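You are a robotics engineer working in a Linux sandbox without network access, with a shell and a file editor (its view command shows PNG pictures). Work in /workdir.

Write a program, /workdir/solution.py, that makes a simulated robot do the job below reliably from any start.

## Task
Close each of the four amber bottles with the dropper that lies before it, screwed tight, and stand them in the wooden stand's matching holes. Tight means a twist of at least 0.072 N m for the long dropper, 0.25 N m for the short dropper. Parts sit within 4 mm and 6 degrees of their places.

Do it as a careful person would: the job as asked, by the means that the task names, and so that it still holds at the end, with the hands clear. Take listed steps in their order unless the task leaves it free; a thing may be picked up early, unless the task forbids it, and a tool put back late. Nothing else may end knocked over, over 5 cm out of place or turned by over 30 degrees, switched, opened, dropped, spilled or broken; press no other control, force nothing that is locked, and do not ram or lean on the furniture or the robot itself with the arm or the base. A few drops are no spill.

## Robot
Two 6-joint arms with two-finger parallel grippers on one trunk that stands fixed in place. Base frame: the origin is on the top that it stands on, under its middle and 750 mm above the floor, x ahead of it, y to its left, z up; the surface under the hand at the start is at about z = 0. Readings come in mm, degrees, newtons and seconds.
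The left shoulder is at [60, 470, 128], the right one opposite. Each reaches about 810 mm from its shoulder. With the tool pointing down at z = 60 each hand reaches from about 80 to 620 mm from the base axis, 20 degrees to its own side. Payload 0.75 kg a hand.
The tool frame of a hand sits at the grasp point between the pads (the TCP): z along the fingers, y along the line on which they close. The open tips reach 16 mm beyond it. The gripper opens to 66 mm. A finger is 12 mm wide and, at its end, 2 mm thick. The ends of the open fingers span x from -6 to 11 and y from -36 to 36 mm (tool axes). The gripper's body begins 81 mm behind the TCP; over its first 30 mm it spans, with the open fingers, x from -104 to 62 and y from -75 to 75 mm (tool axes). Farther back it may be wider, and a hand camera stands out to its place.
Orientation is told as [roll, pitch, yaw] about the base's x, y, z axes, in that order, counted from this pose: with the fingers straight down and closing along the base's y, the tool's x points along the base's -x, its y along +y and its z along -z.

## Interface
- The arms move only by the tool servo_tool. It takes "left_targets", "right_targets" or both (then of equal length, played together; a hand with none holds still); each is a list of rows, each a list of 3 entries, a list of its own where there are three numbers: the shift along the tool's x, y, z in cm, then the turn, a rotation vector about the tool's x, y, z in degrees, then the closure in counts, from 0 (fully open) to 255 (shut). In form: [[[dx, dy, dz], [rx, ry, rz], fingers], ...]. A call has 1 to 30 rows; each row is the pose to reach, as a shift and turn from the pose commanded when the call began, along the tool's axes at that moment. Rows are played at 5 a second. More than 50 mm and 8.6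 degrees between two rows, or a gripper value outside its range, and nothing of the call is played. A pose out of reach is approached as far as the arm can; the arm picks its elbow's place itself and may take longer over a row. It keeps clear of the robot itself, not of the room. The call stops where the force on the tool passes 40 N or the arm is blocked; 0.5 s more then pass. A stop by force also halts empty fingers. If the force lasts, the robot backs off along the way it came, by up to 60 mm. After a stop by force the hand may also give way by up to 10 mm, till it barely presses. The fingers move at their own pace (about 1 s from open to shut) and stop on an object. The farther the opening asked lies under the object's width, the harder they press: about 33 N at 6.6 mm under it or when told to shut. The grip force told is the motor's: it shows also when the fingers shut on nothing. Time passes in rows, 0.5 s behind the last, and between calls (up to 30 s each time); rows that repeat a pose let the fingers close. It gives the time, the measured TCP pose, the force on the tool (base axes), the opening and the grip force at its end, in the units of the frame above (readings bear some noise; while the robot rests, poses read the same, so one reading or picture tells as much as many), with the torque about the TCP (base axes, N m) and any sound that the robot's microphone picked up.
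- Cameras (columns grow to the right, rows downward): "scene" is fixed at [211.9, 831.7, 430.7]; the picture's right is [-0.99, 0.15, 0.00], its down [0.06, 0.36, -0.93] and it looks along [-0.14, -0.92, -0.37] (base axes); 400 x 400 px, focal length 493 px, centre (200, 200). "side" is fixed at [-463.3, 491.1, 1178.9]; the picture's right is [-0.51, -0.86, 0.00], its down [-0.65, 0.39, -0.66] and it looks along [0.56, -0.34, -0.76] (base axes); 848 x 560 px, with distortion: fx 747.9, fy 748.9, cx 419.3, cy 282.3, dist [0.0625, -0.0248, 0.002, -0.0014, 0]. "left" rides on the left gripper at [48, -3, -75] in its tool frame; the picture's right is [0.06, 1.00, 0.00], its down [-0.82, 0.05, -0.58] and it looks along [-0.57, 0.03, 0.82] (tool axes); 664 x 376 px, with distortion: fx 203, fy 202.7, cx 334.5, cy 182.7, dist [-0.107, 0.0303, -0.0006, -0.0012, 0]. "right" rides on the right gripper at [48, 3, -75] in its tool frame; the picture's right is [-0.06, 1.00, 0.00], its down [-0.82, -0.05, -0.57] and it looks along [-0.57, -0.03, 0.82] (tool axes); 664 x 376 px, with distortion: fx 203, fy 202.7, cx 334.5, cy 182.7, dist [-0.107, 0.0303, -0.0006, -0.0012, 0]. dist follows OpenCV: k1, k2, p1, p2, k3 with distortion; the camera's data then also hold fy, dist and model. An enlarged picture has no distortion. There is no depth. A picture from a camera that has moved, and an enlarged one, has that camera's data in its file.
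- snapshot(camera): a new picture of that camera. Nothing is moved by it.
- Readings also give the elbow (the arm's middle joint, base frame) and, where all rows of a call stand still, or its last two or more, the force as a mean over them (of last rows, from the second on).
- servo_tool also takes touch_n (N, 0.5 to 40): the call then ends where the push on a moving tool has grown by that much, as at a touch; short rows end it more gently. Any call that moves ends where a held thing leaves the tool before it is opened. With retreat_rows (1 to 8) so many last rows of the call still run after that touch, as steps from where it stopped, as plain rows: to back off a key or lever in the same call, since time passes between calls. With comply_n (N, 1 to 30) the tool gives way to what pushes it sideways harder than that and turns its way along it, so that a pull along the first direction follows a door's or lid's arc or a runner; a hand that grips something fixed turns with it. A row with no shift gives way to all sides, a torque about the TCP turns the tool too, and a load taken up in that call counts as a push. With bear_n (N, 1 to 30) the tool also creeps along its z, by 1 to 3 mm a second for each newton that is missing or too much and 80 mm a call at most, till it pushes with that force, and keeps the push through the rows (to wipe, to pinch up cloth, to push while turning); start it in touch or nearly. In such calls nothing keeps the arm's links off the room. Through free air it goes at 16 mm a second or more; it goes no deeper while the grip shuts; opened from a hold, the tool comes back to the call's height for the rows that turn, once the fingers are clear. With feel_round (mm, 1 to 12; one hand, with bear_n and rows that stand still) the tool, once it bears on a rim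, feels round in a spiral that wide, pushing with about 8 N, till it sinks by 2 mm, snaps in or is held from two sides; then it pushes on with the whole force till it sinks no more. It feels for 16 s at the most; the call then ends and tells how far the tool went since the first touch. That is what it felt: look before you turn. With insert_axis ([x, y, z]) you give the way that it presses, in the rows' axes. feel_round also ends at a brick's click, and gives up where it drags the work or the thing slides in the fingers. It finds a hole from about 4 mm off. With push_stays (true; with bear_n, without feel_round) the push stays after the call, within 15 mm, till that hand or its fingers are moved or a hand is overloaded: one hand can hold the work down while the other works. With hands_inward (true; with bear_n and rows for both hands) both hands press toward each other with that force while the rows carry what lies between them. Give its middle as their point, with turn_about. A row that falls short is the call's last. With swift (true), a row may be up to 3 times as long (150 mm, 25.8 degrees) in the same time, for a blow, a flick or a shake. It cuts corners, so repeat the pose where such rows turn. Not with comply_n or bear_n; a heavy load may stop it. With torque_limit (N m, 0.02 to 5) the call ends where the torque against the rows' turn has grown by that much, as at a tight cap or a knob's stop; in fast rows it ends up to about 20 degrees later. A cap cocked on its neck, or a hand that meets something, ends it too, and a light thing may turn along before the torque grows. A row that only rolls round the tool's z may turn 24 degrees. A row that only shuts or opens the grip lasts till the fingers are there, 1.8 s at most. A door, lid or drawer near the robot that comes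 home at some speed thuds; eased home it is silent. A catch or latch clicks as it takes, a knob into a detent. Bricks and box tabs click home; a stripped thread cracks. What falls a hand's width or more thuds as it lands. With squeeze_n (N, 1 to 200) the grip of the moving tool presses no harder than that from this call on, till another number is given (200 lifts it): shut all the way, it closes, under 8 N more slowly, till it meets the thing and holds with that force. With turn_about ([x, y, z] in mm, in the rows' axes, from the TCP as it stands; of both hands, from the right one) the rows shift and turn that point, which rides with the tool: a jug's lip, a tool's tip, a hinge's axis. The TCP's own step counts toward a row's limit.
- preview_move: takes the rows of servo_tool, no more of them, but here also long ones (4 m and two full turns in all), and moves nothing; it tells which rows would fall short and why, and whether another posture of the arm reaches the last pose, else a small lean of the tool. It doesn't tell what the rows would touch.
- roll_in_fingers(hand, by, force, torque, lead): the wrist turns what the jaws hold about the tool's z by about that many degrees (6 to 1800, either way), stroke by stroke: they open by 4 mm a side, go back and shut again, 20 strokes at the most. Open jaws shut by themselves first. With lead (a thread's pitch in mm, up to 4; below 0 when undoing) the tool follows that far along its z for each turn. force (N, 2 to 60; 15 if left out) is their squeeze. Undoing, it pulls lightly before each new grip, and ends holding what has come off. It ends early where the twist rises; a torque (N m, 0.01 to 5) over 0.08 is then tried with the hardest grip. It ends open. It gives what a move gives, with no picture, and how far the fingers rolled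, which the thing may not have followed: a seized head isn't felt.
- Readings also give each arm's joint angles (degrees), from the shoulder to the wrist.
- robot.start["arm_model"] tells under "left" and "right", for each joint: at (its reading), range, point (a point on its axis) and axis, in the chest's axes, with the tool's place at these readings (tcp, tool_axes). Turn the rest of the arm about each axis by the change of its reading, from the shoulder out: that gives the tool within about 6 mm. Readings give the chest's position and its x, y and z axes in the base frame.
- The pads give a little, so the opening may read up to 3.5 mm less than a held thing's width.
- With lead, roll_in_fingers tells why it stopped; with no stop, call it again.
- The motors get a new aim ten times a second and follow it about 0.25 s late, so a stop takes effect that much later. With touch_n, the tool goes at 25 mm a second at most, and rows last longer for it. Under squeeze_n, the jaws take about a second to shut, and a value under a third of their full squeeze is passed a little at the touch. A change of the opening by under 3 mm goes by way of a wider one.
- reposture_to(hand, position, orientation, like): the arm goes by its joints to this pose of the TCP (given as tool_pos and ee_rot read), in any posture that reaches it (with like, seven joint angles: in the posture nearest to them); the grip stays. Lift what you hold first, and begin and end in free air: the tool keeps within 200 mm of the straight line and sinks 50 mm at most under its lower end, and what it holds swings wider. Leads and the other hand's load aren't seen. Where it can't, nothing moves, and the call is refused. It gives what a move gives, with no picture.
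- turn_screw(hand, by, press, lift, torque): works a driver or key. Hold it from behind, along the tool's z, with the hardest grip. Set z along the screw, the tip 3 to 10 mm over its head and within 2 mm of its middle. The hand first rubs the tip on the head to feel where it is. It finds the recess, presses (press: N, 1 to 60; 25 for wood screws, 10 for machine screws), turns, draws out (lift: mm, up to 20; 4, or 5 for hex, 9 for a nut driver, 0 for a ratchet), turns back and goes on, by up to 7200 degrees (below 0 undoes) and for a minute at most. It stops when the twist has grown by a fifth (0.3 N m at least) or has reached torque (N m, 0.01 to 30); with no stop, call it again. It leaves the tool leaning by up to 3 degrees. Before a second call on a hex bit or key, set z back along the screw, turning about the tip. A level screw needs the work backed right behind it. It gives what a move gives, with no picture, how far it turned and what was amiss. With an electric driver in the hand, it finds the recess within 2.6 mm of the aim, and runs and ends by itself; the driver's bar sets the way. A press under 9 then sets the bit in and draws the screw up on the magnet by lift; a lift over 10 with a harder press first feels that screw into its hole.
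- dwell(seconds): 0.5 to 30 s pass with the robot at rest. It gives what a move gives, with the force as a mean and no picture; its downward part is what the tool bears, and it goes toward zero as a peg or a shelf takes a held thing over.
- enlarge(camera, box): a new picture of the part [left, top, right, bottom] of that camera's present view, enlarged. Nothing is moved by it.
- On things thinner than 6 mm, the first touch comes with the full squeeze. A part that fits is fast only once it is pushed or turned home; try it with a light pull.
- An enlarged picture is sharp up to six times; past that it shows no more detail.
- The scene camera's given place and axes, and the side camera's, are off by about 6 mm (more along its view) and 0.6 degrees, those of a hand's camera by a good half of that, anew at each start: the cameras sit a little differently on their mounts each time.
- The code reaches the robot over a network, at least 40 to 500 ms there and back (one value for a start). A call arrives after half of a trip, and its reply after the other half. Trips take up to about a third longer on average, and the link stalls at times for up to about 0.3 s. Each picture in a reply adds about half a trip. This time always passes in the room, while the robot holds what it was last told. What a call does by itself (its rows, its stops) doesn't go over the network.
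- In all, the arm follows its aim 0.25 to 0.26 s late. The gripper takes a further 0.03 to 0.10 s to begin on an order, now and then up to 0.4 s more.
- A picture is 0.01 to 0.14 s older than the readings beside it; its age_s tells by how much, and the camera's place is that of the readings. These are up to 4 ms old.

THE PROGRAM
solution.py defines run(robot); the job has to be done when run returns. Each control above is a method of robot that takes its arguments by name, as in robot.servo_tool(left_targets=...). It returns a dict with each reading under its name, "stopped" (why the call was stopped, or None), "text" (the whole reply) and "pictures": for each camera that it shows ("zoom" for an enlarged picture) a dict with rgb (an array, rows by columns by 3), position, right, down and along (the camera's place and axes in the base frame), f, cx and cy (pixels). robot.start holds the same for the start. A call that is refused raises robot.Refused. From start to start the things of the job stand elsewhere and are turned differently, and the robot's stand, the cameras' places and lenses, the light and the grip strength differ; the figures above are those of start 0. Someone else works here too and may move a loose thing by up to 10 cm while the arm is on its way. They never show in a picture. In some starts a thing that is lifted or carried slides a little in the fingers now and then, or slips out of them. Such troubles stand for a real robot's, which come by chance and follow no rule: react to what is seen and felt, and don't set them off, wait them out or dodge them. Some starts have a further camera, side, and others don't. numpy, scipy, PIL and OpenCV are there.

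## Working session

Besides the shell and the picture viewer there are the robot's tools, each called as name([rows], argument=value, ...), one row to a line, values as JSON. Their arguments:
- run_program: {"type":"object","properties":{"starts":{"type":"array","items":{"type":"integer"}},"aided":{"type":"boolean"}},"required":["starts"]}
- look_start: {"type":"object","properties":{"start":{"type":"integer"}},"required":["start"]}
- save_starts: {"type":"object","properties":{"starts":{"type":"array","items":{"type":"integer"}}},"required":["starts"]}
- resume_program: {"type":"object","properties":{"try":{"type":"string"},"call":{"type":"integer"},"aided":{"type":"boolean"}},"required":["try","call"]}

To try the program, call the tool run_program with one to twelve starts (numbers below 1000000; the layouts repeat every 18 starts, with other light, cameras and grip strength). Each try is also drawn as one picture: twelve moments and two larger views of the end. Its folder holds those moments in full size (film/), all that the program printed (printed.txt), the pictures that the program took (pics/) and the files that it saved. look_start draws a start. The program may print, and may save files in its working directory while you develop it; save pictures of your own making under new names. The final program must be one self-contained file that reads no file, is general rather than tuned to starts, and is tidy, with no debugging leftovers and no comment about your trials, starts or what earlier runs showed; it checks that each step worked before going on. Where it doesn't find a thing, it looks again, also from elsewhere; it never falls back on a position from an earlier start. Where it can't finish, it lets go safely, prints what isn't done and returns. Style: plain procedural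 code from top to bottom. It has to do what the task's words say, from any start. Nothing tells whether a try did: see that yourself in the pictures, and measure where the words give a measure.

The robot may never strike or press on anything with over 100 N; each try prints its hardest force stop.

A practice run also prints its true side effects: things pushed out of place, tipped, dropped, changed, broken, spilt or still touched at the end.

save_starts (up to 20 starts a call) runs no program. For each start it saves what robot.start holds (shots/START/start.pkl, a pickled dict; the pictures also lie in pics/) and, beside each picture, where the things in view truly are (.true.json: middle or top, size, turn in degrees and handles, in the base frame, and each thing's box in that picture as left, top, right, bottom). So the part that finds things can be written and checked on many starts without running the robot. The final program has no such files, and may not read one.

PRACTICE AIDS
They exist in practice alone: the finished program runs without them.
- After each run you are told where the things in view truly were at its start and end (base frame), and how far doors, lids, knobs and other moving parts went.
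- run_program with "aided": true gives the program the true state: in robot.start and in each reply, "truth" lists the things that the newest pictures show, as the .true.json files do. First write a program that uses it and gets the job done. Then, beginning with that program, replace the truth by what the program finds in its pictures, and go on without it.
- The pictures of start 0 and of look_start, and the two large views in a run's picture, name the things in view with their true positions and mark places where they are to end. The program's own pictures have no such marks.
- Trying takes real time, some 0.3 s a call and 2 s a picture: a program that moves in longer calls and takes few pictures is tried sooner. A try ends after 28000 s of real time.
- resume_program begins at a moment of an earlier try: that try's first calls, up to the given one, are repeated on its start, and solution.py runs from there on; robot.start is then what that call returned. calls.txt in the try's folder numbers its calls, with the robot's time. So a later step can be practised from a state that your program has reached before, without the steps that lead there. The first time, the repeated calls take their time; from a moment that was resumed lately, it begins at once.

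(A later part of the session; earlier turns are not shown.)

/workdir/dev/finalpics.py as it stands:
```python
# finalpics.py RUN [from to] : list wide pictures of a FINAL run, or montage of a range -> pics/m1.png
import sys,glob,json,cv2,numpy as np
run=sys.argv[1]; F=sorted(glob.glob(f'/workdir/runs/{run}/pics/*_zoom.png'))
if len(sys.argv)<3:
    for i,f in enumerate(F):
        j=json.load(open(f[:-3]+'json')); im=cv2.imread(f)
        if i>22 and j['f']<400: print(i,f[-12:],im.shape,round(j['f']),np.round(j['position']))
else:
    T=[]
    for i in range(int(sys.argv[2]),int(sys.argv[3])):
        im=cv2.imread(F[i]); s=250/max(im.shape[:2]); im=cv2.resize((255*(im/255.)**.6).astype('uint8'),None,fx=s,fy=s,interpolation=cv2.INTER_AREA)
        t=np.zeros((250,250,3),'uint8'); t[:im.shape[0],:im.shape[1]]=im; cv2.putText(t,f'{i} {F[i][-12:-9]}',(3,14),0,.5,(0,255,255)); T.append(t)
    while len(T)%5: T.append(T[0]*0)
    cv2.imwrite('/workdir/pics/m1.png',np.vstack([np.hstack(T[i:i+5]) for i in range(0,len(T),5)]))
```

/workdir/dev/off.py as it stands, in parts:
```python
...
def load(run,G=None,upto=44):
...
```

View /workdir/runs/020_start303/film.png

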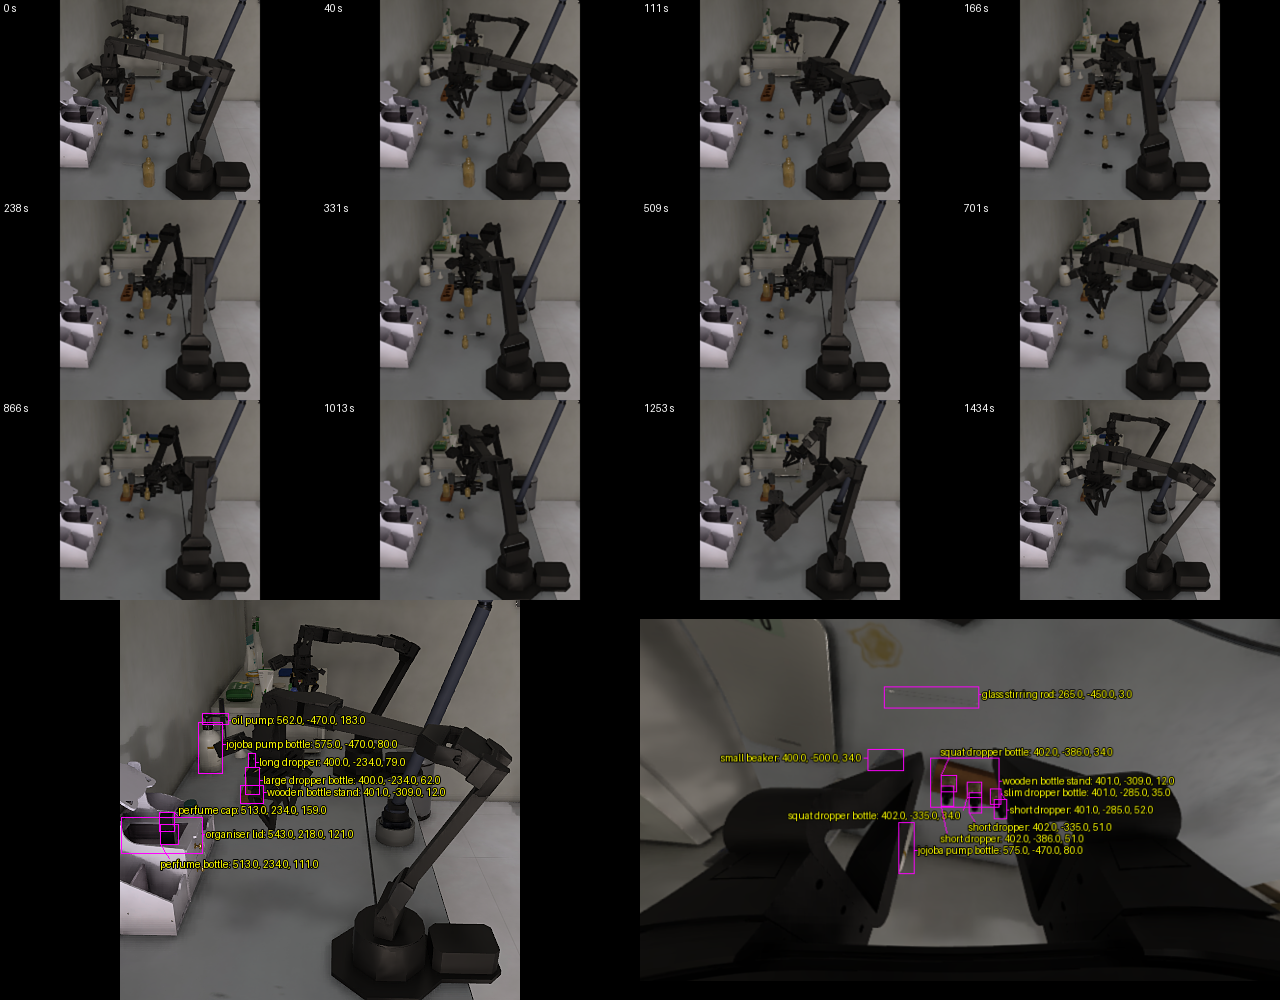

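```bash
cd /workdir && python3 dev/finalpics.py 020_start303 && ls runs/020_start303/pics | head -12 && python3 - <<'EOF'
import glob,json,numpy as np
F=sorted(glob.glob('/workdir/runs/020_start303/pics/*_zoom.png'))
print(len(F))
print(' '.join(f"{i}:{f[-12:-9]}" for i,f in enumerate(F)))
print(json.load(open(F[50][:-3]+'json')))
EOF
```

```text
34 084_zoom.png (377, 664, 3) 234 [ 280. -307.  354.]
37 106_zoom.png (377, 664, 3) 334 [257. -91.  92.]
38 108_zoom.png (377, 664, 3) 294 [253. -54.  98.]
40 134_zoom.png (377, 664, 3) 184 [ 259. -385.  170.]
41 139_zoom.png (377, 664, 3) 382 [165.  74. 388.]
42 143_zoom.png (377, 664, 3) 341 [259. -26. 108.]
43 144_zoom.png (377, 664, 3) 391 [171.  77. 361.]
61 324_zoom.png (377, 664, 3) 300 [ 258. -384.  170.]
62 328_zoom.png (377, 664, 3) 372 [160.  76. 322.]
82 501_zoom.png (377, 664, 3) 299 [ 258. -385.  172.]
92 528_zoom.png (377, 664, 3) 308 [ 256. -387.  172.]
106 560_zoom.png (377, 664, 3) 308 [ 259. -387.  174.]
112 579_zoom.png (377, 664, 3) 308 [ 255. -387.  169.]
118 651_zoom.png (377, 664, 3) 308 [ 256. -389.  173.]
139 821_zoom.png (377, 664, 3) 278 [253. 384. 168.]
000_left.json
000_left.png
000_right.json
000_right.png
000_scene.json
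000_scene.png
000_side.json
000_side.png
005_zoom.json
005_zoom.png
007_zoom.json
007_zoom.png
155
0:005 1:007 2:010 3:011 4:013 5:016 6:020 7:021 8:024 9:025 10:027 11:031 12:034 13:036 14:037 15:040 16:042 17:046 18:047 19:050 20:051 21:053 22:059 23:062 24:063 25:065 26:068 27:069 28:071 29:072 30:075 31:077 32:079 33:080 34:084 35:085 36:092 37:106 38:108 39:123 40:134 41:139 42:143 43:144 44:147 45:148 46:183 47:194 48:206 49:224 50:235 51:251 52:259 53:261 54:263 55:265 56:279 57:287 58:301 59:303 60:315 61:324 62:328 63:332 64:333 65:337 66:338 67:357 68:367 69:378 70:410 71:419 72:436 73:443 74:445 75:447 76:449 77:461 78:468 79:480 80:482 81:495 82:501 83:506 84:510 85:511 86:514 87:515 88:518 89:519 90:522 91:523 92:528 93:530 94:533 95:534 96:536 97:537 98:543 99:544 100:546 101:547 102:550 103:551 104:554 105:555 106:560 107:562 108:565 109:566 110:571 111:572 112:579 113:581 114:585 115:586 116:588 117:589 118:651 119:653 120:657 121:658 122:660 123:661 124:680 125:687 126:697 127:727 128:735 129:751 130:760 131:762 132:764 133:766 134:779 135:787 136:799 137:801 138:812 139:821 140:826 141:831 142:832 143:835 144:836 145:838 146:839 147:872 148:882 149:890 150:911 151:920 152:922 153:924 154:936
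{'position': [169.6, 21.9, 278.9], 'right': [0.9443, 0.3276, 0.029], 'down': [0.2432, -0.7549, 0.609], 'along': [0.2214, -0.5681, -0.7926], 'f': 531.2, 'cx': 324.3, 'cy': 212.1, 'age_s': 0.037}
```

```bash
cd /workdir && python3 dev/finalpics.py 020_start303 79 124
```

```text
(no output)
```

View /workdir/pics/m1.png

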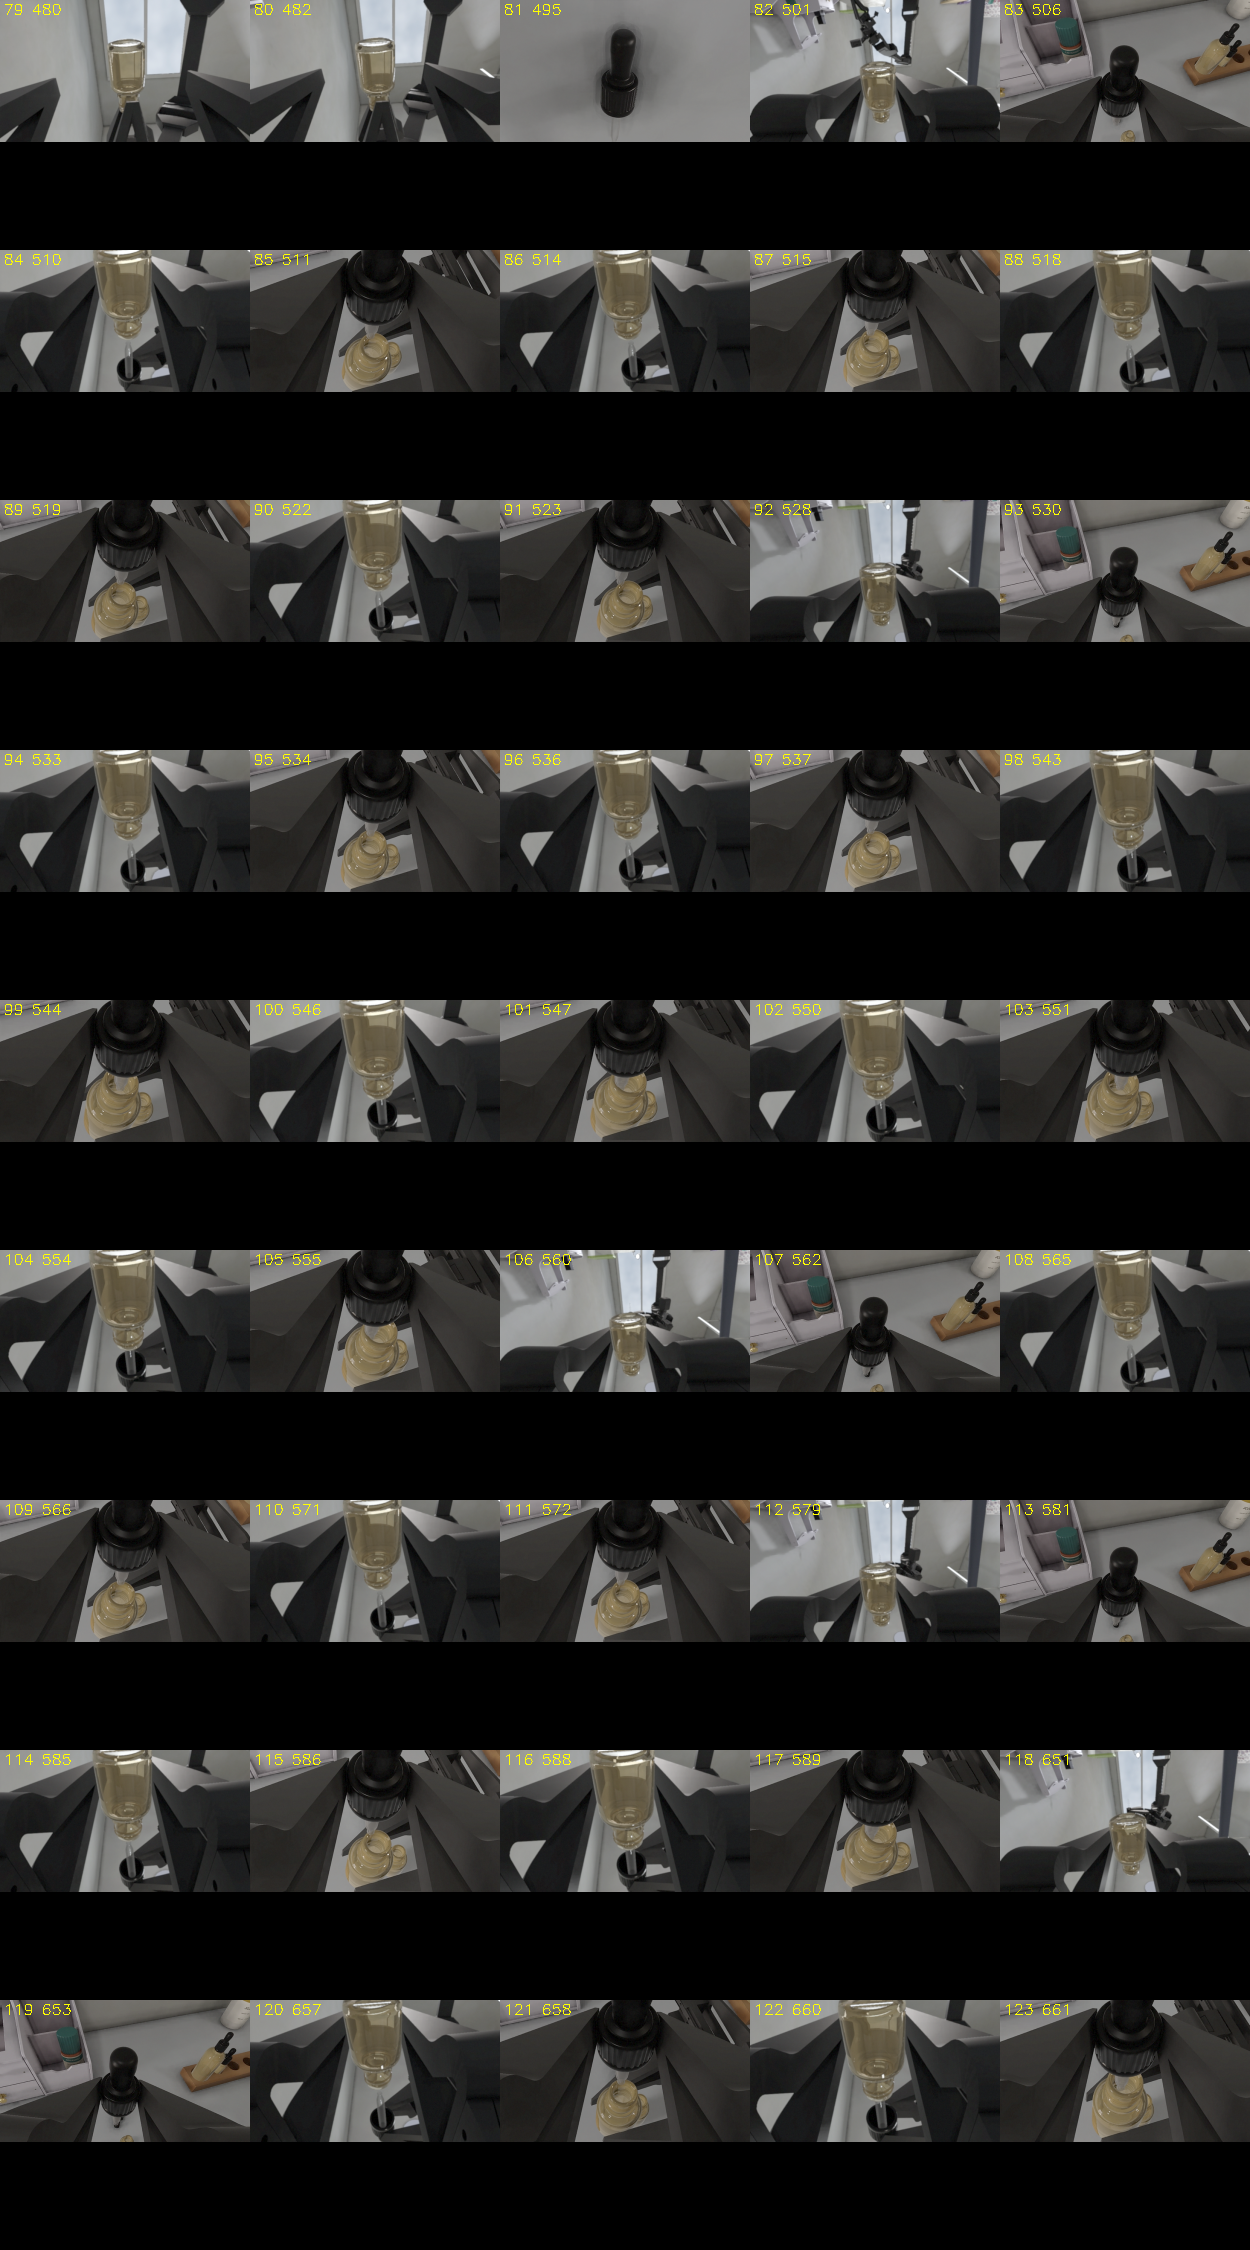

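View /workdir/runs/020_start303/pics/000_right.png

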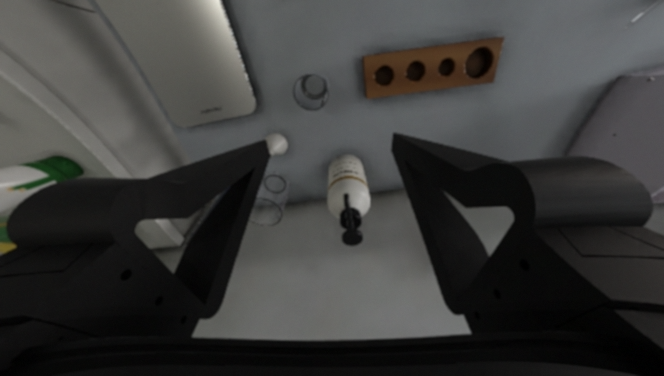

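```bash
cd /workdir && cat dev/replay.py | head -80 && cat dev/wrap.py && cat dev/off.py
```

```text
# replay.py RUN [upto] : runs the built solution.py on a recorded log, offline
import sys,pickle
src=open('/workdir/solution.py').read(); G={'__name__':'sol'}; exec(compile(src,'solution.py','exec'),G)
n=len(pickle.load(open(f'/workdir/runs/{sys.argv[1]}/log.pkl','rb')))-1
G['_RESUME']=(sys.argv[1],int(sys.argv[2]) if len(sys.argv)>2 else n)
try: G['run'](None)
except SystemExit as e: print(e)
pickle.dump(G['_D'].get('fits',[]),open(f'/workdir/runs/{sys.argv[1]}/fits.pkl','wb'))


# ======== DEV WRAPPER (not part of the final program) ========
import pickle as _pk, os as _os, json as _js, glob as _gl, time as _tm, traceback as _tb
class _Proxy:
    def __init__(s, robot, old=None, upto=0, folder=None):
        s._r = robot; s.Refused = getattr(robot, 'Refused', Exception); s.log = []; s.old = old; s.upto = upto
        s.start = old[0][2] if old else robot.start
        s.log.append(('start', {}, s.start))
    def __getattr__(s, name):
        def call(**kw):
            n = len(s.log)
            if s.old and n <= s.upto:
                if s.old[n][0] != name: raise SystemExit(f'replay mismatch at {n}: {s.old[n][0]} vs {name}')
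                s.log.append(s.old[n]); r = dict(s.old[n][2])
                if 'pictures' in r: r['pictures'] = {k: dict(p, rgb=cv2.imdecode(p['rgb'], 1)) for k, p in r['pictures'].items()}
                return r
            if s._r is None: raise SystemExit('end of replay')
            r = getattr(s._r, name)(**kw)
            c = {k: v for k, v in r.items() if k != 'pictures'}
            if r.get('pictures'): c['pictures'] = {k: dict(p, rgb=cv2.imencode('.png', p['rgb'])[1]) for k, p in r['pictures'].items()}
            s.log.append((name, kw, c))
            if name == 'servo_tool' and r['stopped']: dbg('STOP', r['stopped'][:150])
            for l in r['text'].split('\n'):
                if 'sound' in l or 'heard' in l: dbg('SOUND', l[:150])
            _watch(r)
            return r
        return call
_D = dict(file=None, t0=_tm.time())
def dbg(*a, when=True):
    if not when: return
    p = _D['proxy']; clock = next((e[2]['clock'] for e in p.log[::-1] if 'clock' in e[2]), 0)
    with np.printoptions(precision=1, suppress=True, linewidth=200):
        print(f'[{len(p.log)-1} {clock:.0f}s]', *[round(x, 2) if isinstance(x, float) else x for x in a], file=_D['file'], flush=True)
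def truth(word):
    p = _D['proxy']
    for e in p.log[::-1]:
        if e[2].get('truth') is not None: return [t for t in e[2]['truth'] if word in t['name']]
    return []
_fit0 = fit_shape
def fit_shape(view, kind, *a, **k):
    pose, share = _fit0(view, kind, *a, **k)
    pts = contour(kind, (inv(pose) @ view.pose)[:3, 3])[0]
    _D.setdefault('fits', []).append((view.n, kind, pixels(view, carry(pose, pts)), share))
    return pose, share
_look0 = look
def look(arm, box):
    v = _look0(arm, box); v.n = len(_D['proxy'].log) - 1; return v
def view_of(n):
    p = _D['proxy']; name, kw, r = p.old[n]; pic = dict(r['pictures']['zoom']); pic['rgb'] = cv2.imdecode(pic['rgb'], 1)
    keep = world.robot; world.robot = SimpleNamespace(enlarge=lambda **k: dict(pictures=dict(zoom=pic)))
    v = _look0(world.arms[kw['camera'] == 'right'], kw['box']); world.robot = keep; v.n = n; v.rgb = pic['rgb']; return v
def all_truth(word):
    p = _D['proxy']; return list({tuple(t['centre']): t for e in (p.old or p.log) for t in e[2].get('truth') or [] if word in t['name']}.values())
def check(thing, pose=None):
    pose = thing.pose if pose is None else pose; cap = thing.kind == 'cap'
    T = [t for t in truth('dropper') if ('bottle' in t['name']) != cap]
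    if not T: return ''
    def mid(t): return carry(pose, ((39.6 - t['size'][2] / 2) if cap else t['size'][2] / 2) * Z)
    t = min(T, key=lambda t: norm(mid(t) - t['centre'])); e = mid(t) - t['centre']
    return f"<{t['name'][:5]} err {e.round(1)} tilt {angle_between(pose[:3, 2], Z):.1f}/{t['tilt']}" + (f" az {bearing(-pose[:3, 2]):.1f}/{(t['yaw'] + 270) % 360 - 180}>" if cap and t['tilt'] > 45 else '>')
def _lifted():
    T = [t for t in truth('dropper') if t['centre'][2] > 100]
    return next((t for t in T if 'bottle' in t['name']), None), next((t for t in T if 'bottle' not in t['name']), None)
def true_gap():
    b, d = _lifted()
    if not b or not d: return '<none>'
    g = d['centre'][2] + d['size'][2] / 2 - 39.6 - b['centre'][2] - b['size'][2] / 2
    return f"<gap {g:.1f} xy {np.subtract(d['centre'], b['centre'])[:2]} tilt {d['tilt']}/{b['tilt']} yaw {(b['yaw'] - d['yaw']) % 360:.0f}>"
def true_foot(bottle, hole):
    S = truth('stand'); T = truth('dropper bottle')
    if not S or not T: return '<none>'
    f = np.array(S[0]['centre']) * [1, 1, 0] - turn(S[0]['yaw'] * Z)[:, 0] * HOLES[hole][1] + HOLE_FLOOR * Z
    t = min(T, key=lambda t: norm((t['centre'] - f)[:2]))
    return f"<foot {t['centre'] - f - t['size'][2] / 2 * Z} tilt {t['tilt']}>"
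def _watch(r):
    old = _D.setdefault('at', {})
    for t in r.get('truth') or []:
        if 'dropper' in t['name'] or 'stand' in t['name']:
            key = (t['name'], t['size'][2]); near = old.setdefault(key, [])
            if t['centre'][2] < t['size'][2] / 2 + 2 and (t['centre'][2] < 16 or 'bottle' in t['name']) and all(norm(np.subtract(t['centre'], c)) > 8 for c in near):
                near.append(t['centre']); dbg('  T', t['name'], t['centre'], t['yaw'], t.get('tilt'), when=len(_D['proxy'].log) > 46)
_run0 = run
def run(robot):
    old, upto = None, 0
    if _RESUME: old, upto = _pk.load(open(f'/workdir/runs/{_RESUME[0]}/log.pkl', 'rb')), _RESUME[1]
    _D['proxy'] = p = _Proxy(robot, old, upto); _D['file'] = open('dbg.txt', 'w') if robot else None
    try: _run0(p)
    except Exception: dbg(_tb.format_exc()); print(_tb.format_exc()[-600:])
    finally:
        if robot: _pk.dump(p.log, open('log.pkl', 'wb')); _pk.dump(_D.get('fits', []), open('fits.pkl', 'wb')); dbg('real', _tm.time() - _D['t0'])
# off.py: offline access to calibrated views of a run.  G,views = load(run)
import re,sys,pickle,io,contextlib,os,numpy as np,cv2
np.set_printoptions(precision=1,suppress=True,linewidth=200)
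def program():
    G={'__name__':'sol'}; exec(compile(open('/workdir/solution.py').read(),'solution.py','exec'),G); return G
def load(run,G=None,upto=44):
    G=G or program(); log=pickle.load(open(f'/workdir/runs/{run}/log.pkl','rb'))
    G['_D']['proxy']=p=G['_Proxy'](None,log,upto); G['_D']['file']=io.StringIO()
    cache=f'/workdir/runs/{run}/world.pkl'; W=G['world']
    if os.path.exists(cache): W.__dict__.update(pickle.load(open(cache,'rb'))); W.robot=p
    else:
        H={'__name__':'sol'}; exec(compile(open(f'/workdir/dev/sol_{run[:3]}.py').read(),'old','exec'),H)
        H['_D']['proxy']=q=H['_Proxy'](None,log,60); H['_D']['file']=io.StringIO(); H['get_ready'](q); H['withdraw'](); H['survey']()
        W.__dict__.update(H['world'].__dict__); W.robot=p
        for a in W.arms: a.views=None
        pickle.dump({k:v for k,v in W.__dict__.items() if k!='robot'},open(cache,'wb'))
    G['_D']['file']=None; G['_D']['fits']=[]
    return G,log
def at(G,log,n):
    "state after call n; returns the view if it is a picture"
    G['_D']['proxy'].log=log[:n+1]
    G['note'](next(e[2] for e in log[n::-1] if 'left_ee_rot' in e[2]))
    return G['view_of'](n) if log[n][0]=='enlarge' else None
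def draw(v,*sets):
    im=np.ascontiguousarray((255*(v.rgb[...,::-1]/255.)**.6).astype('uint8'))
    for uv,c in zip(sets,[(0,255,0),(255,0,255),(0,255,255),(255,255,0)]):
        for u in np.atleast_2d(uv): cv2.circle(im,tuple(np.clip(u+.5,-1e4,1e4).astype(int).tolist()),1,c,-1)
    return im
def outline(G,v,kind,pose):
    P=G['contour'](kind,(np.linalg.inv(pose)@v.pose)[:3,3])[0]; return G['pixels'](v,G['carry'](pose,P))[::3]
def cases(pattern,*fns):
    import glob
    for f in sorted(glob.glob(f'/workdir/runs/{pattern}/cases.pkl')):
        for c in pickle.load(open(f,'rb')):
            if c.fn in fns:
                c.rgb=cv2.imdecode(c.png,1); rgb=cv2.GaussianBlur(c.rgb.astype(np.float32),(0,0),.7); t=rgb.sum(2)+30
                c.bright=rgb.mean(2); c.amber=(rgb[...,0]-rgb[...,2])/t; c.red=(rgb[...,0]-rgb[...,1])/t; c.lab=f'{c.run[:3]}/{c.run[9:]} {c.n}'
                yield c
def fresh():
    G={'__name__':'sol','dbg':lambda *a,**k:0}; exec(compile(re.sub(r'(?m)^( *)dbg\(.*$',r'\1pass',''.join(open(f'/workdir/src/p{i}.py').read() for i in range(1,6))),'src','exec'),G); return G
```

```bash
cd /workdir && for r in 019_start212 019_start230; do grep -n -B22 TROUBLE runs/$r/dbg.txt | grep -E 'stem|line up|TROUBLE|=====' ; grep -n -E '=====|line up|TROUBLE' runs/$r/dbg.txt | cut -c1-190; done; python3 dev/finalpics.py 020_start303 15 35
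```

```text
275:[754 1350s] TROUBLE the collar does not go over the neck
20:[70 152s] ===== 0 large
37:[122 249s] line up [ 3.4 -1.2  0. ] [ 1.4 -0.7  0. ] [-5.2 -1.3 -2.6] 102.97 <gap 106.4 xy [1. 2.] tilt 2/2 yaw 153>
40:[125 252s] line up [ 0.3 -0.6  0. ] [ 0.3 -0.3  0. ] [-5.5 -1.  -2.6] 103.27 <gap 106.4 xy [-1.  3.] tilt 2/2 yaw 153>
43:[129 258s] line up [-1.   0.4 -0. ] [-0.9  0.4 -0. ] [-3.8 -1.1 -2.6] 25.72 <gap 29.4 xy [-2.  1.] tilt 2/2 yaw 153>
80:[238 454s] ===== 1 slim
97:[290 550s] line up [ 1.1 -0.6  0. ] [ 0.6 -0.5  0. ] [-3.5  0.6 -3.1] 49.29 <gap 52.4 xy [0. 1.] tilt 2/1 yaw 164>
100:[295 556s] line up [-0.8 -0.2  0. ] [-0.8 -0.2  0. ] [-3.   0.1 -3.1] 26.55 <gap 29.4 xy [-2.  1.] tilt 2/1 yaw 164>
148:[424 788s] ===== 2 squat
165:[475 883s] line up [ 2.7 -0.5  0. ] [1.1 0.  0. ] [-4.8  1.  -1.5] 51.25 <gap 53.9 xy [1. 2.] tilt 2/2 yaw 247>
168:[479 887s] line up [-0.5 -1.   0. ] [-0.5 -0.8  0. ] [-4.8  1.  -1.5] 49.72 <gap 52.9 xy [-3.  2.] tilt 3/2 yaw 247>
171:[483 892s] line up [-0.2  0.  -0. ] [-0.2  0.1 -0. ] [-4.5  0.9 -1.5] 24.83 <gap 27.9 xy [-2.  2.] tilt 3/2 yaw 247>
215:[601 1102s] ===== 3 squat
232:[649 1191s] line up [ 1.7 -4.5 -0. ] [ 2.5 -4.3 -0. ] [ 4.   5.5 -4.3] 49.61 <gap 52.9 xy [ 0. -3.] tilt 3/2 yaw 299>
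235:[653 1195s] line up [-0.9  0.4 -0. ] [-0.8  0.5 -0. ] [ 4.4  5.5 -4.3] 52.57 <gap 55.9 xy [-3.  1.] tilt 1/2 yaw 299>
238:[658 1201s] line up [0.9 0.9 0. ] [0.8 0.8 0. ] [ 4.   5.2 -4.3] 27.31 <gap 30.9 xy [0. 2.] tilt 1/2 yaw 299>
275:[754 1350s] TROUBLE the collar does not go over the neck
281:[766 1370s] line up [-0.5 -0.3 -0. ] [-0.6 -0.4 -0. ] [ 4.1  5.8 -4.3] 50.75 <gap 53.9 xy [-1.  1.] tilt 1/1 yaw 299>
284:[770 1375s] line up [-0.2 -0.9 -0. ] [-0.2 -0.9 -0. ] [ 3.7  5.8 -4.3] 27.32 <gap 30.9 xy [0. 1.] tilt 1/1 yaw 299>
138:[379 721s] TROUBLE the collar does not go over the neck
20:[70 158s] ===== 0 large
37:[121 258s] line up [ 3.6 -1.8  0.1] [ 2.2 -1.9  0.1] [-7.  -1.2 -2.4] 104.21 <gap 106.4 xy [0. 2.] tilt 2/2 yaw 156>
40:[124 261s] line up [1.2 0.  0. ] [0.7 0.2 0. ] [-7.2 -1.  -2.4] 103.33 <gap 105.4 xy [-3.  5.] tilt 2/2 yaw 156>
43:[128 267s] line up [-1.4  0.1 -0. ] [-1.4  0.1 -0. ] [-5.6 -1.2 -2.4] 25.55 <gap 28.4 xy [-3.  2.] tilt 2/2 yaw 156>
81:[233 468s] ===== 1 slim
98:[280 560s] line up [ 2.1  0.  -0. ] [ 1.4  0.4 -0. ] [-3.1 -0.7 -2. ] 50.36 <gap 52.4 xy [1. 3.] tilt 1/2 yaw 161>
101:[284 565s] line up [ 0.1 -0.3  0. ] [ 0.1 -0.3  0. ] [-3.  -0.8 -2. ] 26.0 <gap 28.4 xy [-2.  1.] tilt 3/2 yaw 161>
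138:[379 721s] TROUBLE the collar does not go over the neck
144:[390 741s] line up [-0.8 -1.9  0. ] [-1.1 -1.8  0. ] [-3.2 -0.7 -2. ] 49.74 <gap 51.4 xy [-2.  0.] tilt 1/1 yaw 162>
147:[395 747s] line up [-0.7 -0.   0. ] [-0.7 -0.   0. ] [-2.6 -1.3 -2. ] 26.86 <gap 29.4 xy [-1.  0.] tilt 2/1 yaw 162>
187:[504 954s] ===== 2 squat
204:[550 1047s] line up [ 3.9 -0.   0. ] [2.9 0.3 0. ] [-5.5  0.3 -3.9] 51.27 <gap 50.9 xy [3. 2.] tilt 1/1 yaw 261>
207:[553 1050s] line up [ 0.2 -1.5  0. ] [ 0.1 -1.6  0. ] [-5.5  0.4 -3.9] 50.58 <gap 50.9 xy [-2.  0.] tilt 3/1 yaw 261>
210:[556 1053s] line up [ 1.   0.5 -0. ] [ 1.   0.5 -0. ] [-5.   0.1 -3.9] 26.88 <gap 26.9 xy [-1.  1.] tilt 3/1 yaw 260>
261:[681 1286s] ===== 3 squat
278:[729 1378s] line up [-0.1 -1.5 -0. ] [ 0.8 -1.1 -0. ] [ 5.1  3.  -4.6] 50.26 <gap 51.9 xy [ 0. -2.] tilt 2/2 yaw 303>
281:[733 1383s] line up [0.5 0.8 0. ] [0.5 0.8 0. ] [ 4.4  2.7 -4.6] 27.26 <gap 28.9 xy [1. 2.] tilt 0/2 yaw 303>
```

View /workdir/pics/m1.png

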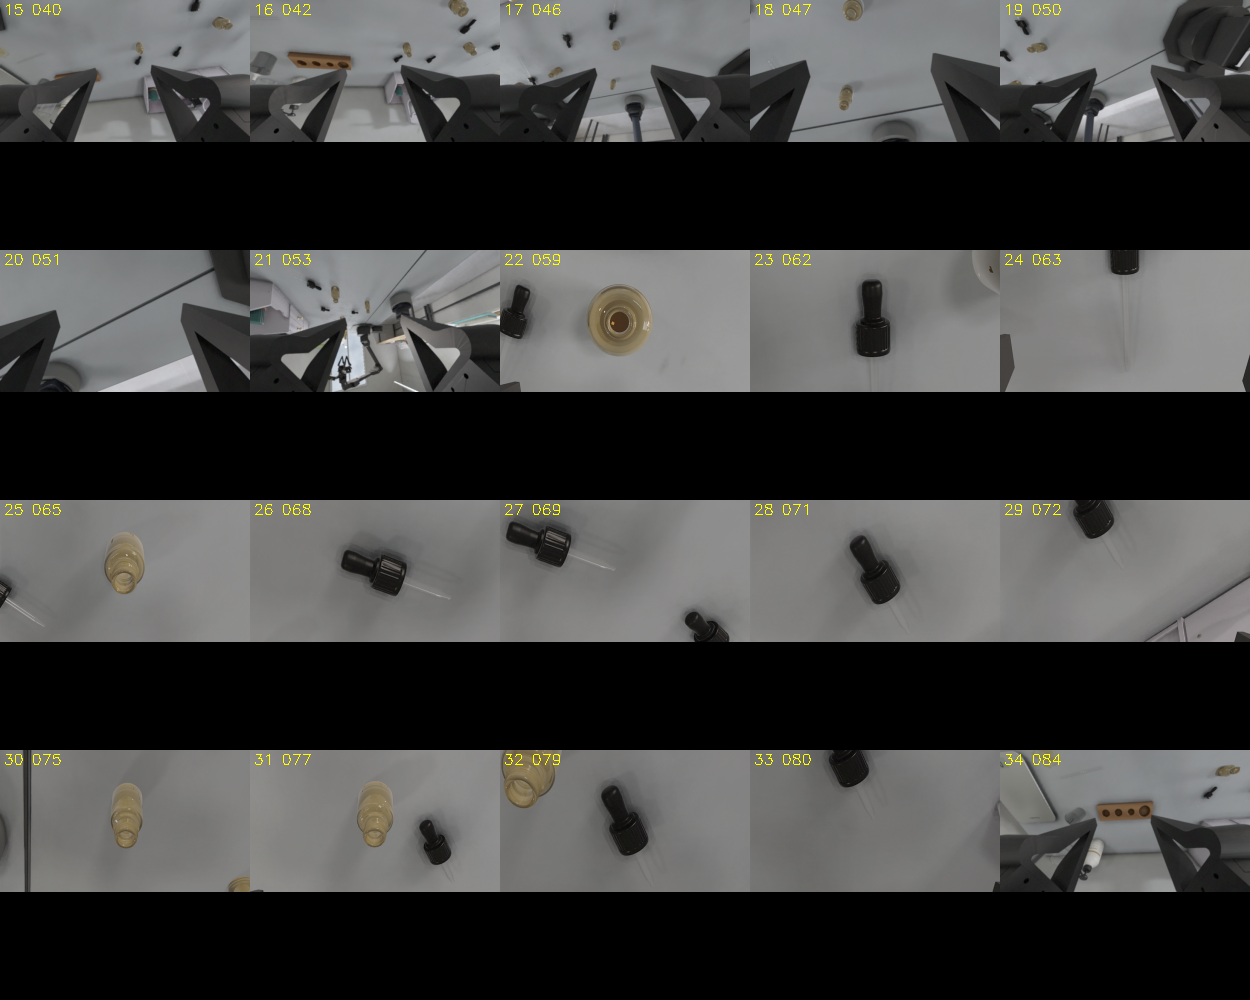

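```bash
cd /workdir && ls runs/*/cases.pkl | wc -l; ls dev; grep -l cases.pkl dev/*.py; for r in 019_start213 019_start231; do echo $r; grep -E '=====|line up|TROUBLE| stem ' runs/$r/dbg.txt | cut -c1-170; done; python3 - <<'EOF'
import cv2,numpy as np
a=cv2.imread('/workdir/runs/020_start303/pics/000_side.png'); b=cv2.imread('/workdir/runs/020_start303/pics/040_zoom.png'); c=cv2.imread('/workdir/runs/020_start303/pics/084_zoom.png')
r=np.vstack([cv2.resize(b,(493,280)),cv2.resize(c,(493,280))])
cv2.imwrite('/workdir/pics/m2.png',np.hstack([a,r]))
EOF
```

```text
30
a2.py
a3.py
a4.py
a5.py
a6.py
a7.py
a8.py
a9.py
base.py
build.sh
dump.py
e2.py
e3.py
e4.py
finalpics.py
fing.pkl
fits.pkl
grab.py
lag.py
lag2.py
lay.py
lay2.py
layouts.pkl
layouts.py
mock.py
model.pkl
mont.py
moved.py
moves.py
obs.pkl
off.py
order_views.py
pecks.pkl
pecks.py
prof.py
replay.py
show.py
sim_views.py
slides.py
sol_010.py
sol_011.py
sol_012.py
sol_014.py
sol_015.py
sol_016.py
sol_017.py
sol_018.py
sol_019.py
sol_020.py
stats.py
sub.py
t1.py
t2.py
t3.py
tilts.py
v1.py
v2.py
v3.py
v4.py
v5.py
v6.py
v7.py
v8.py
v9.py
vis.py
wrap.py
x1.py
x2.py
x3.py
dev/grab.py
dev/moves.py
dev/off.py
019_start213
[50 97s] stem 16.115389 28.692274
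[55 103s] stem 0.7268063 57.99489
[58 106s] stem 0.6589569 25.130371
[66 120s] stem 0.49319834 32.66363
[70 127s] ===== 0 large
[121 211s]  stem right 0.44 0.6 [-1.9 -1.3] [0.  1.1 0.9]
[122 211s]  stem left 0.53 1.0 [0.6 0.5] [-0.   0.9 -2.8]
[122 211s] line up [ 1.9 -0.2  0. ] [ 1.3  0.  -0. ] [ 2.4 -2.5 -1.8] 103.53 <gap 105.4 xy [2. 4.] tilt 2/2 yaw 183>
[127 218s]  stem right 0.49 1.0 [0.7 0.7] [0.  1.5 1.8]
[128 218s]  stem left 0.43 1.0 [-1. -1.] [ 0.   0.6 -4.5]
[128 218s] line up [-0.7 -0.8  0. ] [-0.7 -0.8  0. ] [ 2.1 -3.1 -1.8] 26.92 <gap 29.4 xy [-2.  1.] tilt 3/2 yaw 183>
[226 370s] ===== 1 slim
[278 456s]  stem right 0.68 0.85 [-1.8 -1.8] [ 0.   1.2 -0.9]
[279 456s]  stem left 0.59 1.0 [0.8 0.7] [-0.   2.3 -4.6]
[279 456s] line up [ 1.7  0.1 -0. ] [1.8 0.  0. ] [ 1.5 -2.2 -2. ] 49.24 <gap 53.4 xy [1. 1.] tilt 1/1 yaw 242>
[281 458s]  stem right 0.7 1.0 [-0.4 -0.4] [ 0.   1.1 -0.4]
[282 458s]  stem left 0.58 1.0 [0.5 0.5] [-0.   0.2 -4.1]
[282 458s] line up [ 0.3  0.4 -0. ] [ 0.4  0.4 -0. ] [ 1.1 -2.3 -2. ] 27.14 <gap 31.4 xy [-1.  1.] tilt 1/1 yaw 243>
[386 620s] ===== 2 squat
[437 702s]  stem right 0.66 0.79 [-3.5 -2.9] [ 0.   1.2 -0.7]
[438 702s]  stem left 0.68 1.0 [0.8 0.7] [-0.   1.1 -1.1]
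[438 702s] line up [ 3.5 -0.7  0. ] [ 2.9 -0.5  0. ] [-0.1 -0.9 -2.3] 51.52 <gap 52.9 xy [4. 0.] tilt 2/1 yaw 351>
[443 707s]  stem right 0.67 0.8 [0.1 0.1] [ 0.   0.7 -0.7]
[444 707s]  stem left 0.64 1.0 [-0.8 -0.8] [-0.  -0.1  2.3]
[444 707s] line up [-0.1 -0.8  0. ] [-0.1 -0.9  0. ] [-0.5 -0.6 -2.3] 53.64 <gap 55.9 xy [0. 1.] tilt 3/1 yaw 351>
[446 709s]  stem right 0.69 1.0 [-0.8 -0.9] [ 0.   0.7 -0.6]
[447 709s]  stem left 0.52 1.0 [1.1 1.1] [-0.   0.1  2.5]
[447 709s] line up [ 0.8  0.8 -0. ] [ 0.9  0.8 -0. ] [-0.4 -0.8 -2.3] 27.32 <gap 28.9 xy [1. 1.] tilt 3/1 yaw 351>
[601 932s] ===== 3 squat
[652 1015s]  stem left 0.68 0.92 [2.5 1.9] [ 0.   0.3 -1.3]
[653 1015s]  stem right 0.63 1.0 [-1.8 -2. ] [  0.   -1.6 -10.1]
[653 1015s] line up [ 2.5 -0.9 -0. ] [ 1.9 -1.3 -0. ] [-1. -0.  0.] 51.24 <gap 50.9 xy [ 2. -3.] tilt 1/2 yaw 126>
[657 1019s]  stem left 0.67 0.91 [-0.7 -0.7] [ 0.   0.4 -1. ]
[658 1019s]  stem right 0.64 1.0 [0.7 0.7] [-0.   0.3 -3. ]
[658 1019s] line up [-0.7  0.5  0. ] [-0.7  0.5  0. ] [-1.1 -0.4  0. ] 50.62 <gap 50.9 xy [-1. -2.] tilt 2/2 yaw 125>
[663 1024s]  stem left 0.7 1.0 [-1.1 -1.1] [ 0.   0.5 -0.7]
[664 1024s]  stem right 0.54 1.0 [0.9 1. ] [-0.  -0.6 -2.6]
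[664 1024s] line up [-1.1  0.6  0. ] [-1.1  0.6  0. ] [-1.4  0.2  0. ] 27.86 <gap 27.9 xy [-2.  0.] tilt 2/2 yaw 125>
019_start231
[50 119s] stem 32.52379 44.858322
[55 127s] stem 0.8344849 39.100704
[58 132s] stem 0.6200665 40.099613
[65 143s] stem 0.8841978 42.85232
[69 152s] ===== 0 large
[123 262s]  stem right 0.45 0.7 [-1.   0.1] [ 0.  -0.2 -0.1]
[124 262s]  stem left 0.55 1.0 [-1.2 -1.7] [-0.   0.9 -4.6]
[124 262s] line up [ 1.  -1.6  0. ] [-0.1 -1.8  0. ] [-0.1 -0.4 -1.9] 104.33 <gap 105.4 xy [-2.  3.] tilt 1/2 yaw 185>
[127 269s]  stem right 0.48 1.0 [0.  0.1] [ 0.  -0.2  0.2]
[128 269s]  stem left 0.48 1.0 [0.2 0.2] [-0.   0.6 -1.5]
[128 269s] line up [-0.   0.2 -0. ] [-0.1  0.2 -0. ] [ 0.1 -1.1 -1.9] 27.46 <gap 28.4 xy [-1.  3.] tilt 1/2 yaw 185>
[240 488s] ===== 1 slim
[288 588s]  stem right 0.69 0.92 [0.5 0.6] [ 0.  -0.5 -0.2]
[289 588s]  stem left 0.51 1.0 [0.2 0.2] [-0.   1.2 -4. ]
[289 588s] line up [-0.5  0.4 -0. ] [-0.6  0.4 -0. ] [-0.1 -1.6 -0.2] 50.78 <gap 54.4 xy [0. 2.] tilt 1/1 yaw 240>
[291 592s]  stem right 0.68 1.0 [0.3 0.3] [ 0.  -0.5  0.2]
[292 592s]  stem left 0.54 1.0 [0.1 0.1] [-0.   0.1 -4.6]
[292 592s] line up [-0.3  0.2 -0. ] [-0.3  0.2 -0. ] [-0.2 -1.7 -0.2] 26.74 <gap 30.4 xy [0. 2.] tilt 2/1 yaw 240>
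[407 815s] ===== 2 squat
[456 914s]  stem right 0.67 0.83 [-1.8 -1.2] [ 0.  -0.8  0.1]
[457 914s]  stem left 0.51 1.0 [-1.5 -1.6] [-0.   0.2 -2.9]
[457 914s] line up [ 1.8 -2.2  0. ] [ 1.2 -2.1  0. ] [-2.9  0.2 -1. ] 51.4 <gap 51.9 xy [1. 1.] tilt 1/2 yaw 350>
[460 918s]  stem right 0.64 0.83 [-0.4 -0.3] [ 0.  -0.3  0.6]
[461 918s]  stem left 0.47 1.0 [-0.5 -0.6] [-0.  -0.   4.7]
[461 918s] line up [ 0.4 -0.7  0. ] [ 0.3 -0.8  0. ] [-2.7  0.2 -1. ] 50.99 <gap 51.9 xy [0. 2.] tilt 1/2 yaw 350>
[464 924s]  stem right 0.68 1.0 [-1.2 -1.3] [ 0.  -0.5  0.7]
[465 924s]  stem left 0.45 1.0 [-0.3 -0.3] [-0.   0.5  3.4]
[465 924s] line up [ 1.2 -0.8  0. ] [ 1.3 -0.8  0. ] [-2.6 -0.4 -1. ] 26.88 <gap 27.9 xy [1. 1.] tilt 1/2 yaw 350>
[584 1154s] ===== 3 squat
[635 1258s]  stem left 0.66 0.83 [2.6 1.7] [ 0.  -0.3 -1.4]
[636 1258s]  stem right 0.6 1.0 [-0.1 -0.1] [-0.  -1.  -1.7]
[636 1258s] line up [2.6 1.  0. ] [1.7 0.6 0. ] [-3.1 -1.1 -0. ] 50.53 <gap 50.9 xy [2. 0.] tilt 1/1 yaw 129>
[638 1261s]  stem left 0.67 0.84 [-0.4 -0.3] [ 0.  -0.2 -1.4]
[639 1261s]  stem right 0.48 1.0 [-1.  -1.1] [-0.  -0.3  7.7]
[639 1261s] line up [-0.5 -1.3 -0. ] [-0.3 -1.3 -0. ] [-2.9 -0.7 -0. ] 50.77 <gap 50.9 xy [-1. -2.] tilt 2/1 yaw 130>
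[642 1266s]  stem left 0.68 1.0 [-1.2 -1.2] [ 0.  -0.1 -1.2]
[643 1266s]  stem right 0.41 1.0 [1.3 1.3] [-0.   0.1  5.3]
[643 1266s] line up [-1.2  0.9  0. ] [-1.1  0.9  0. ] [-3.  -0.9 -0. ] 27.27 <gap 27.9 xy [-1.  0.] tilt 2/1 yaw 129>
```

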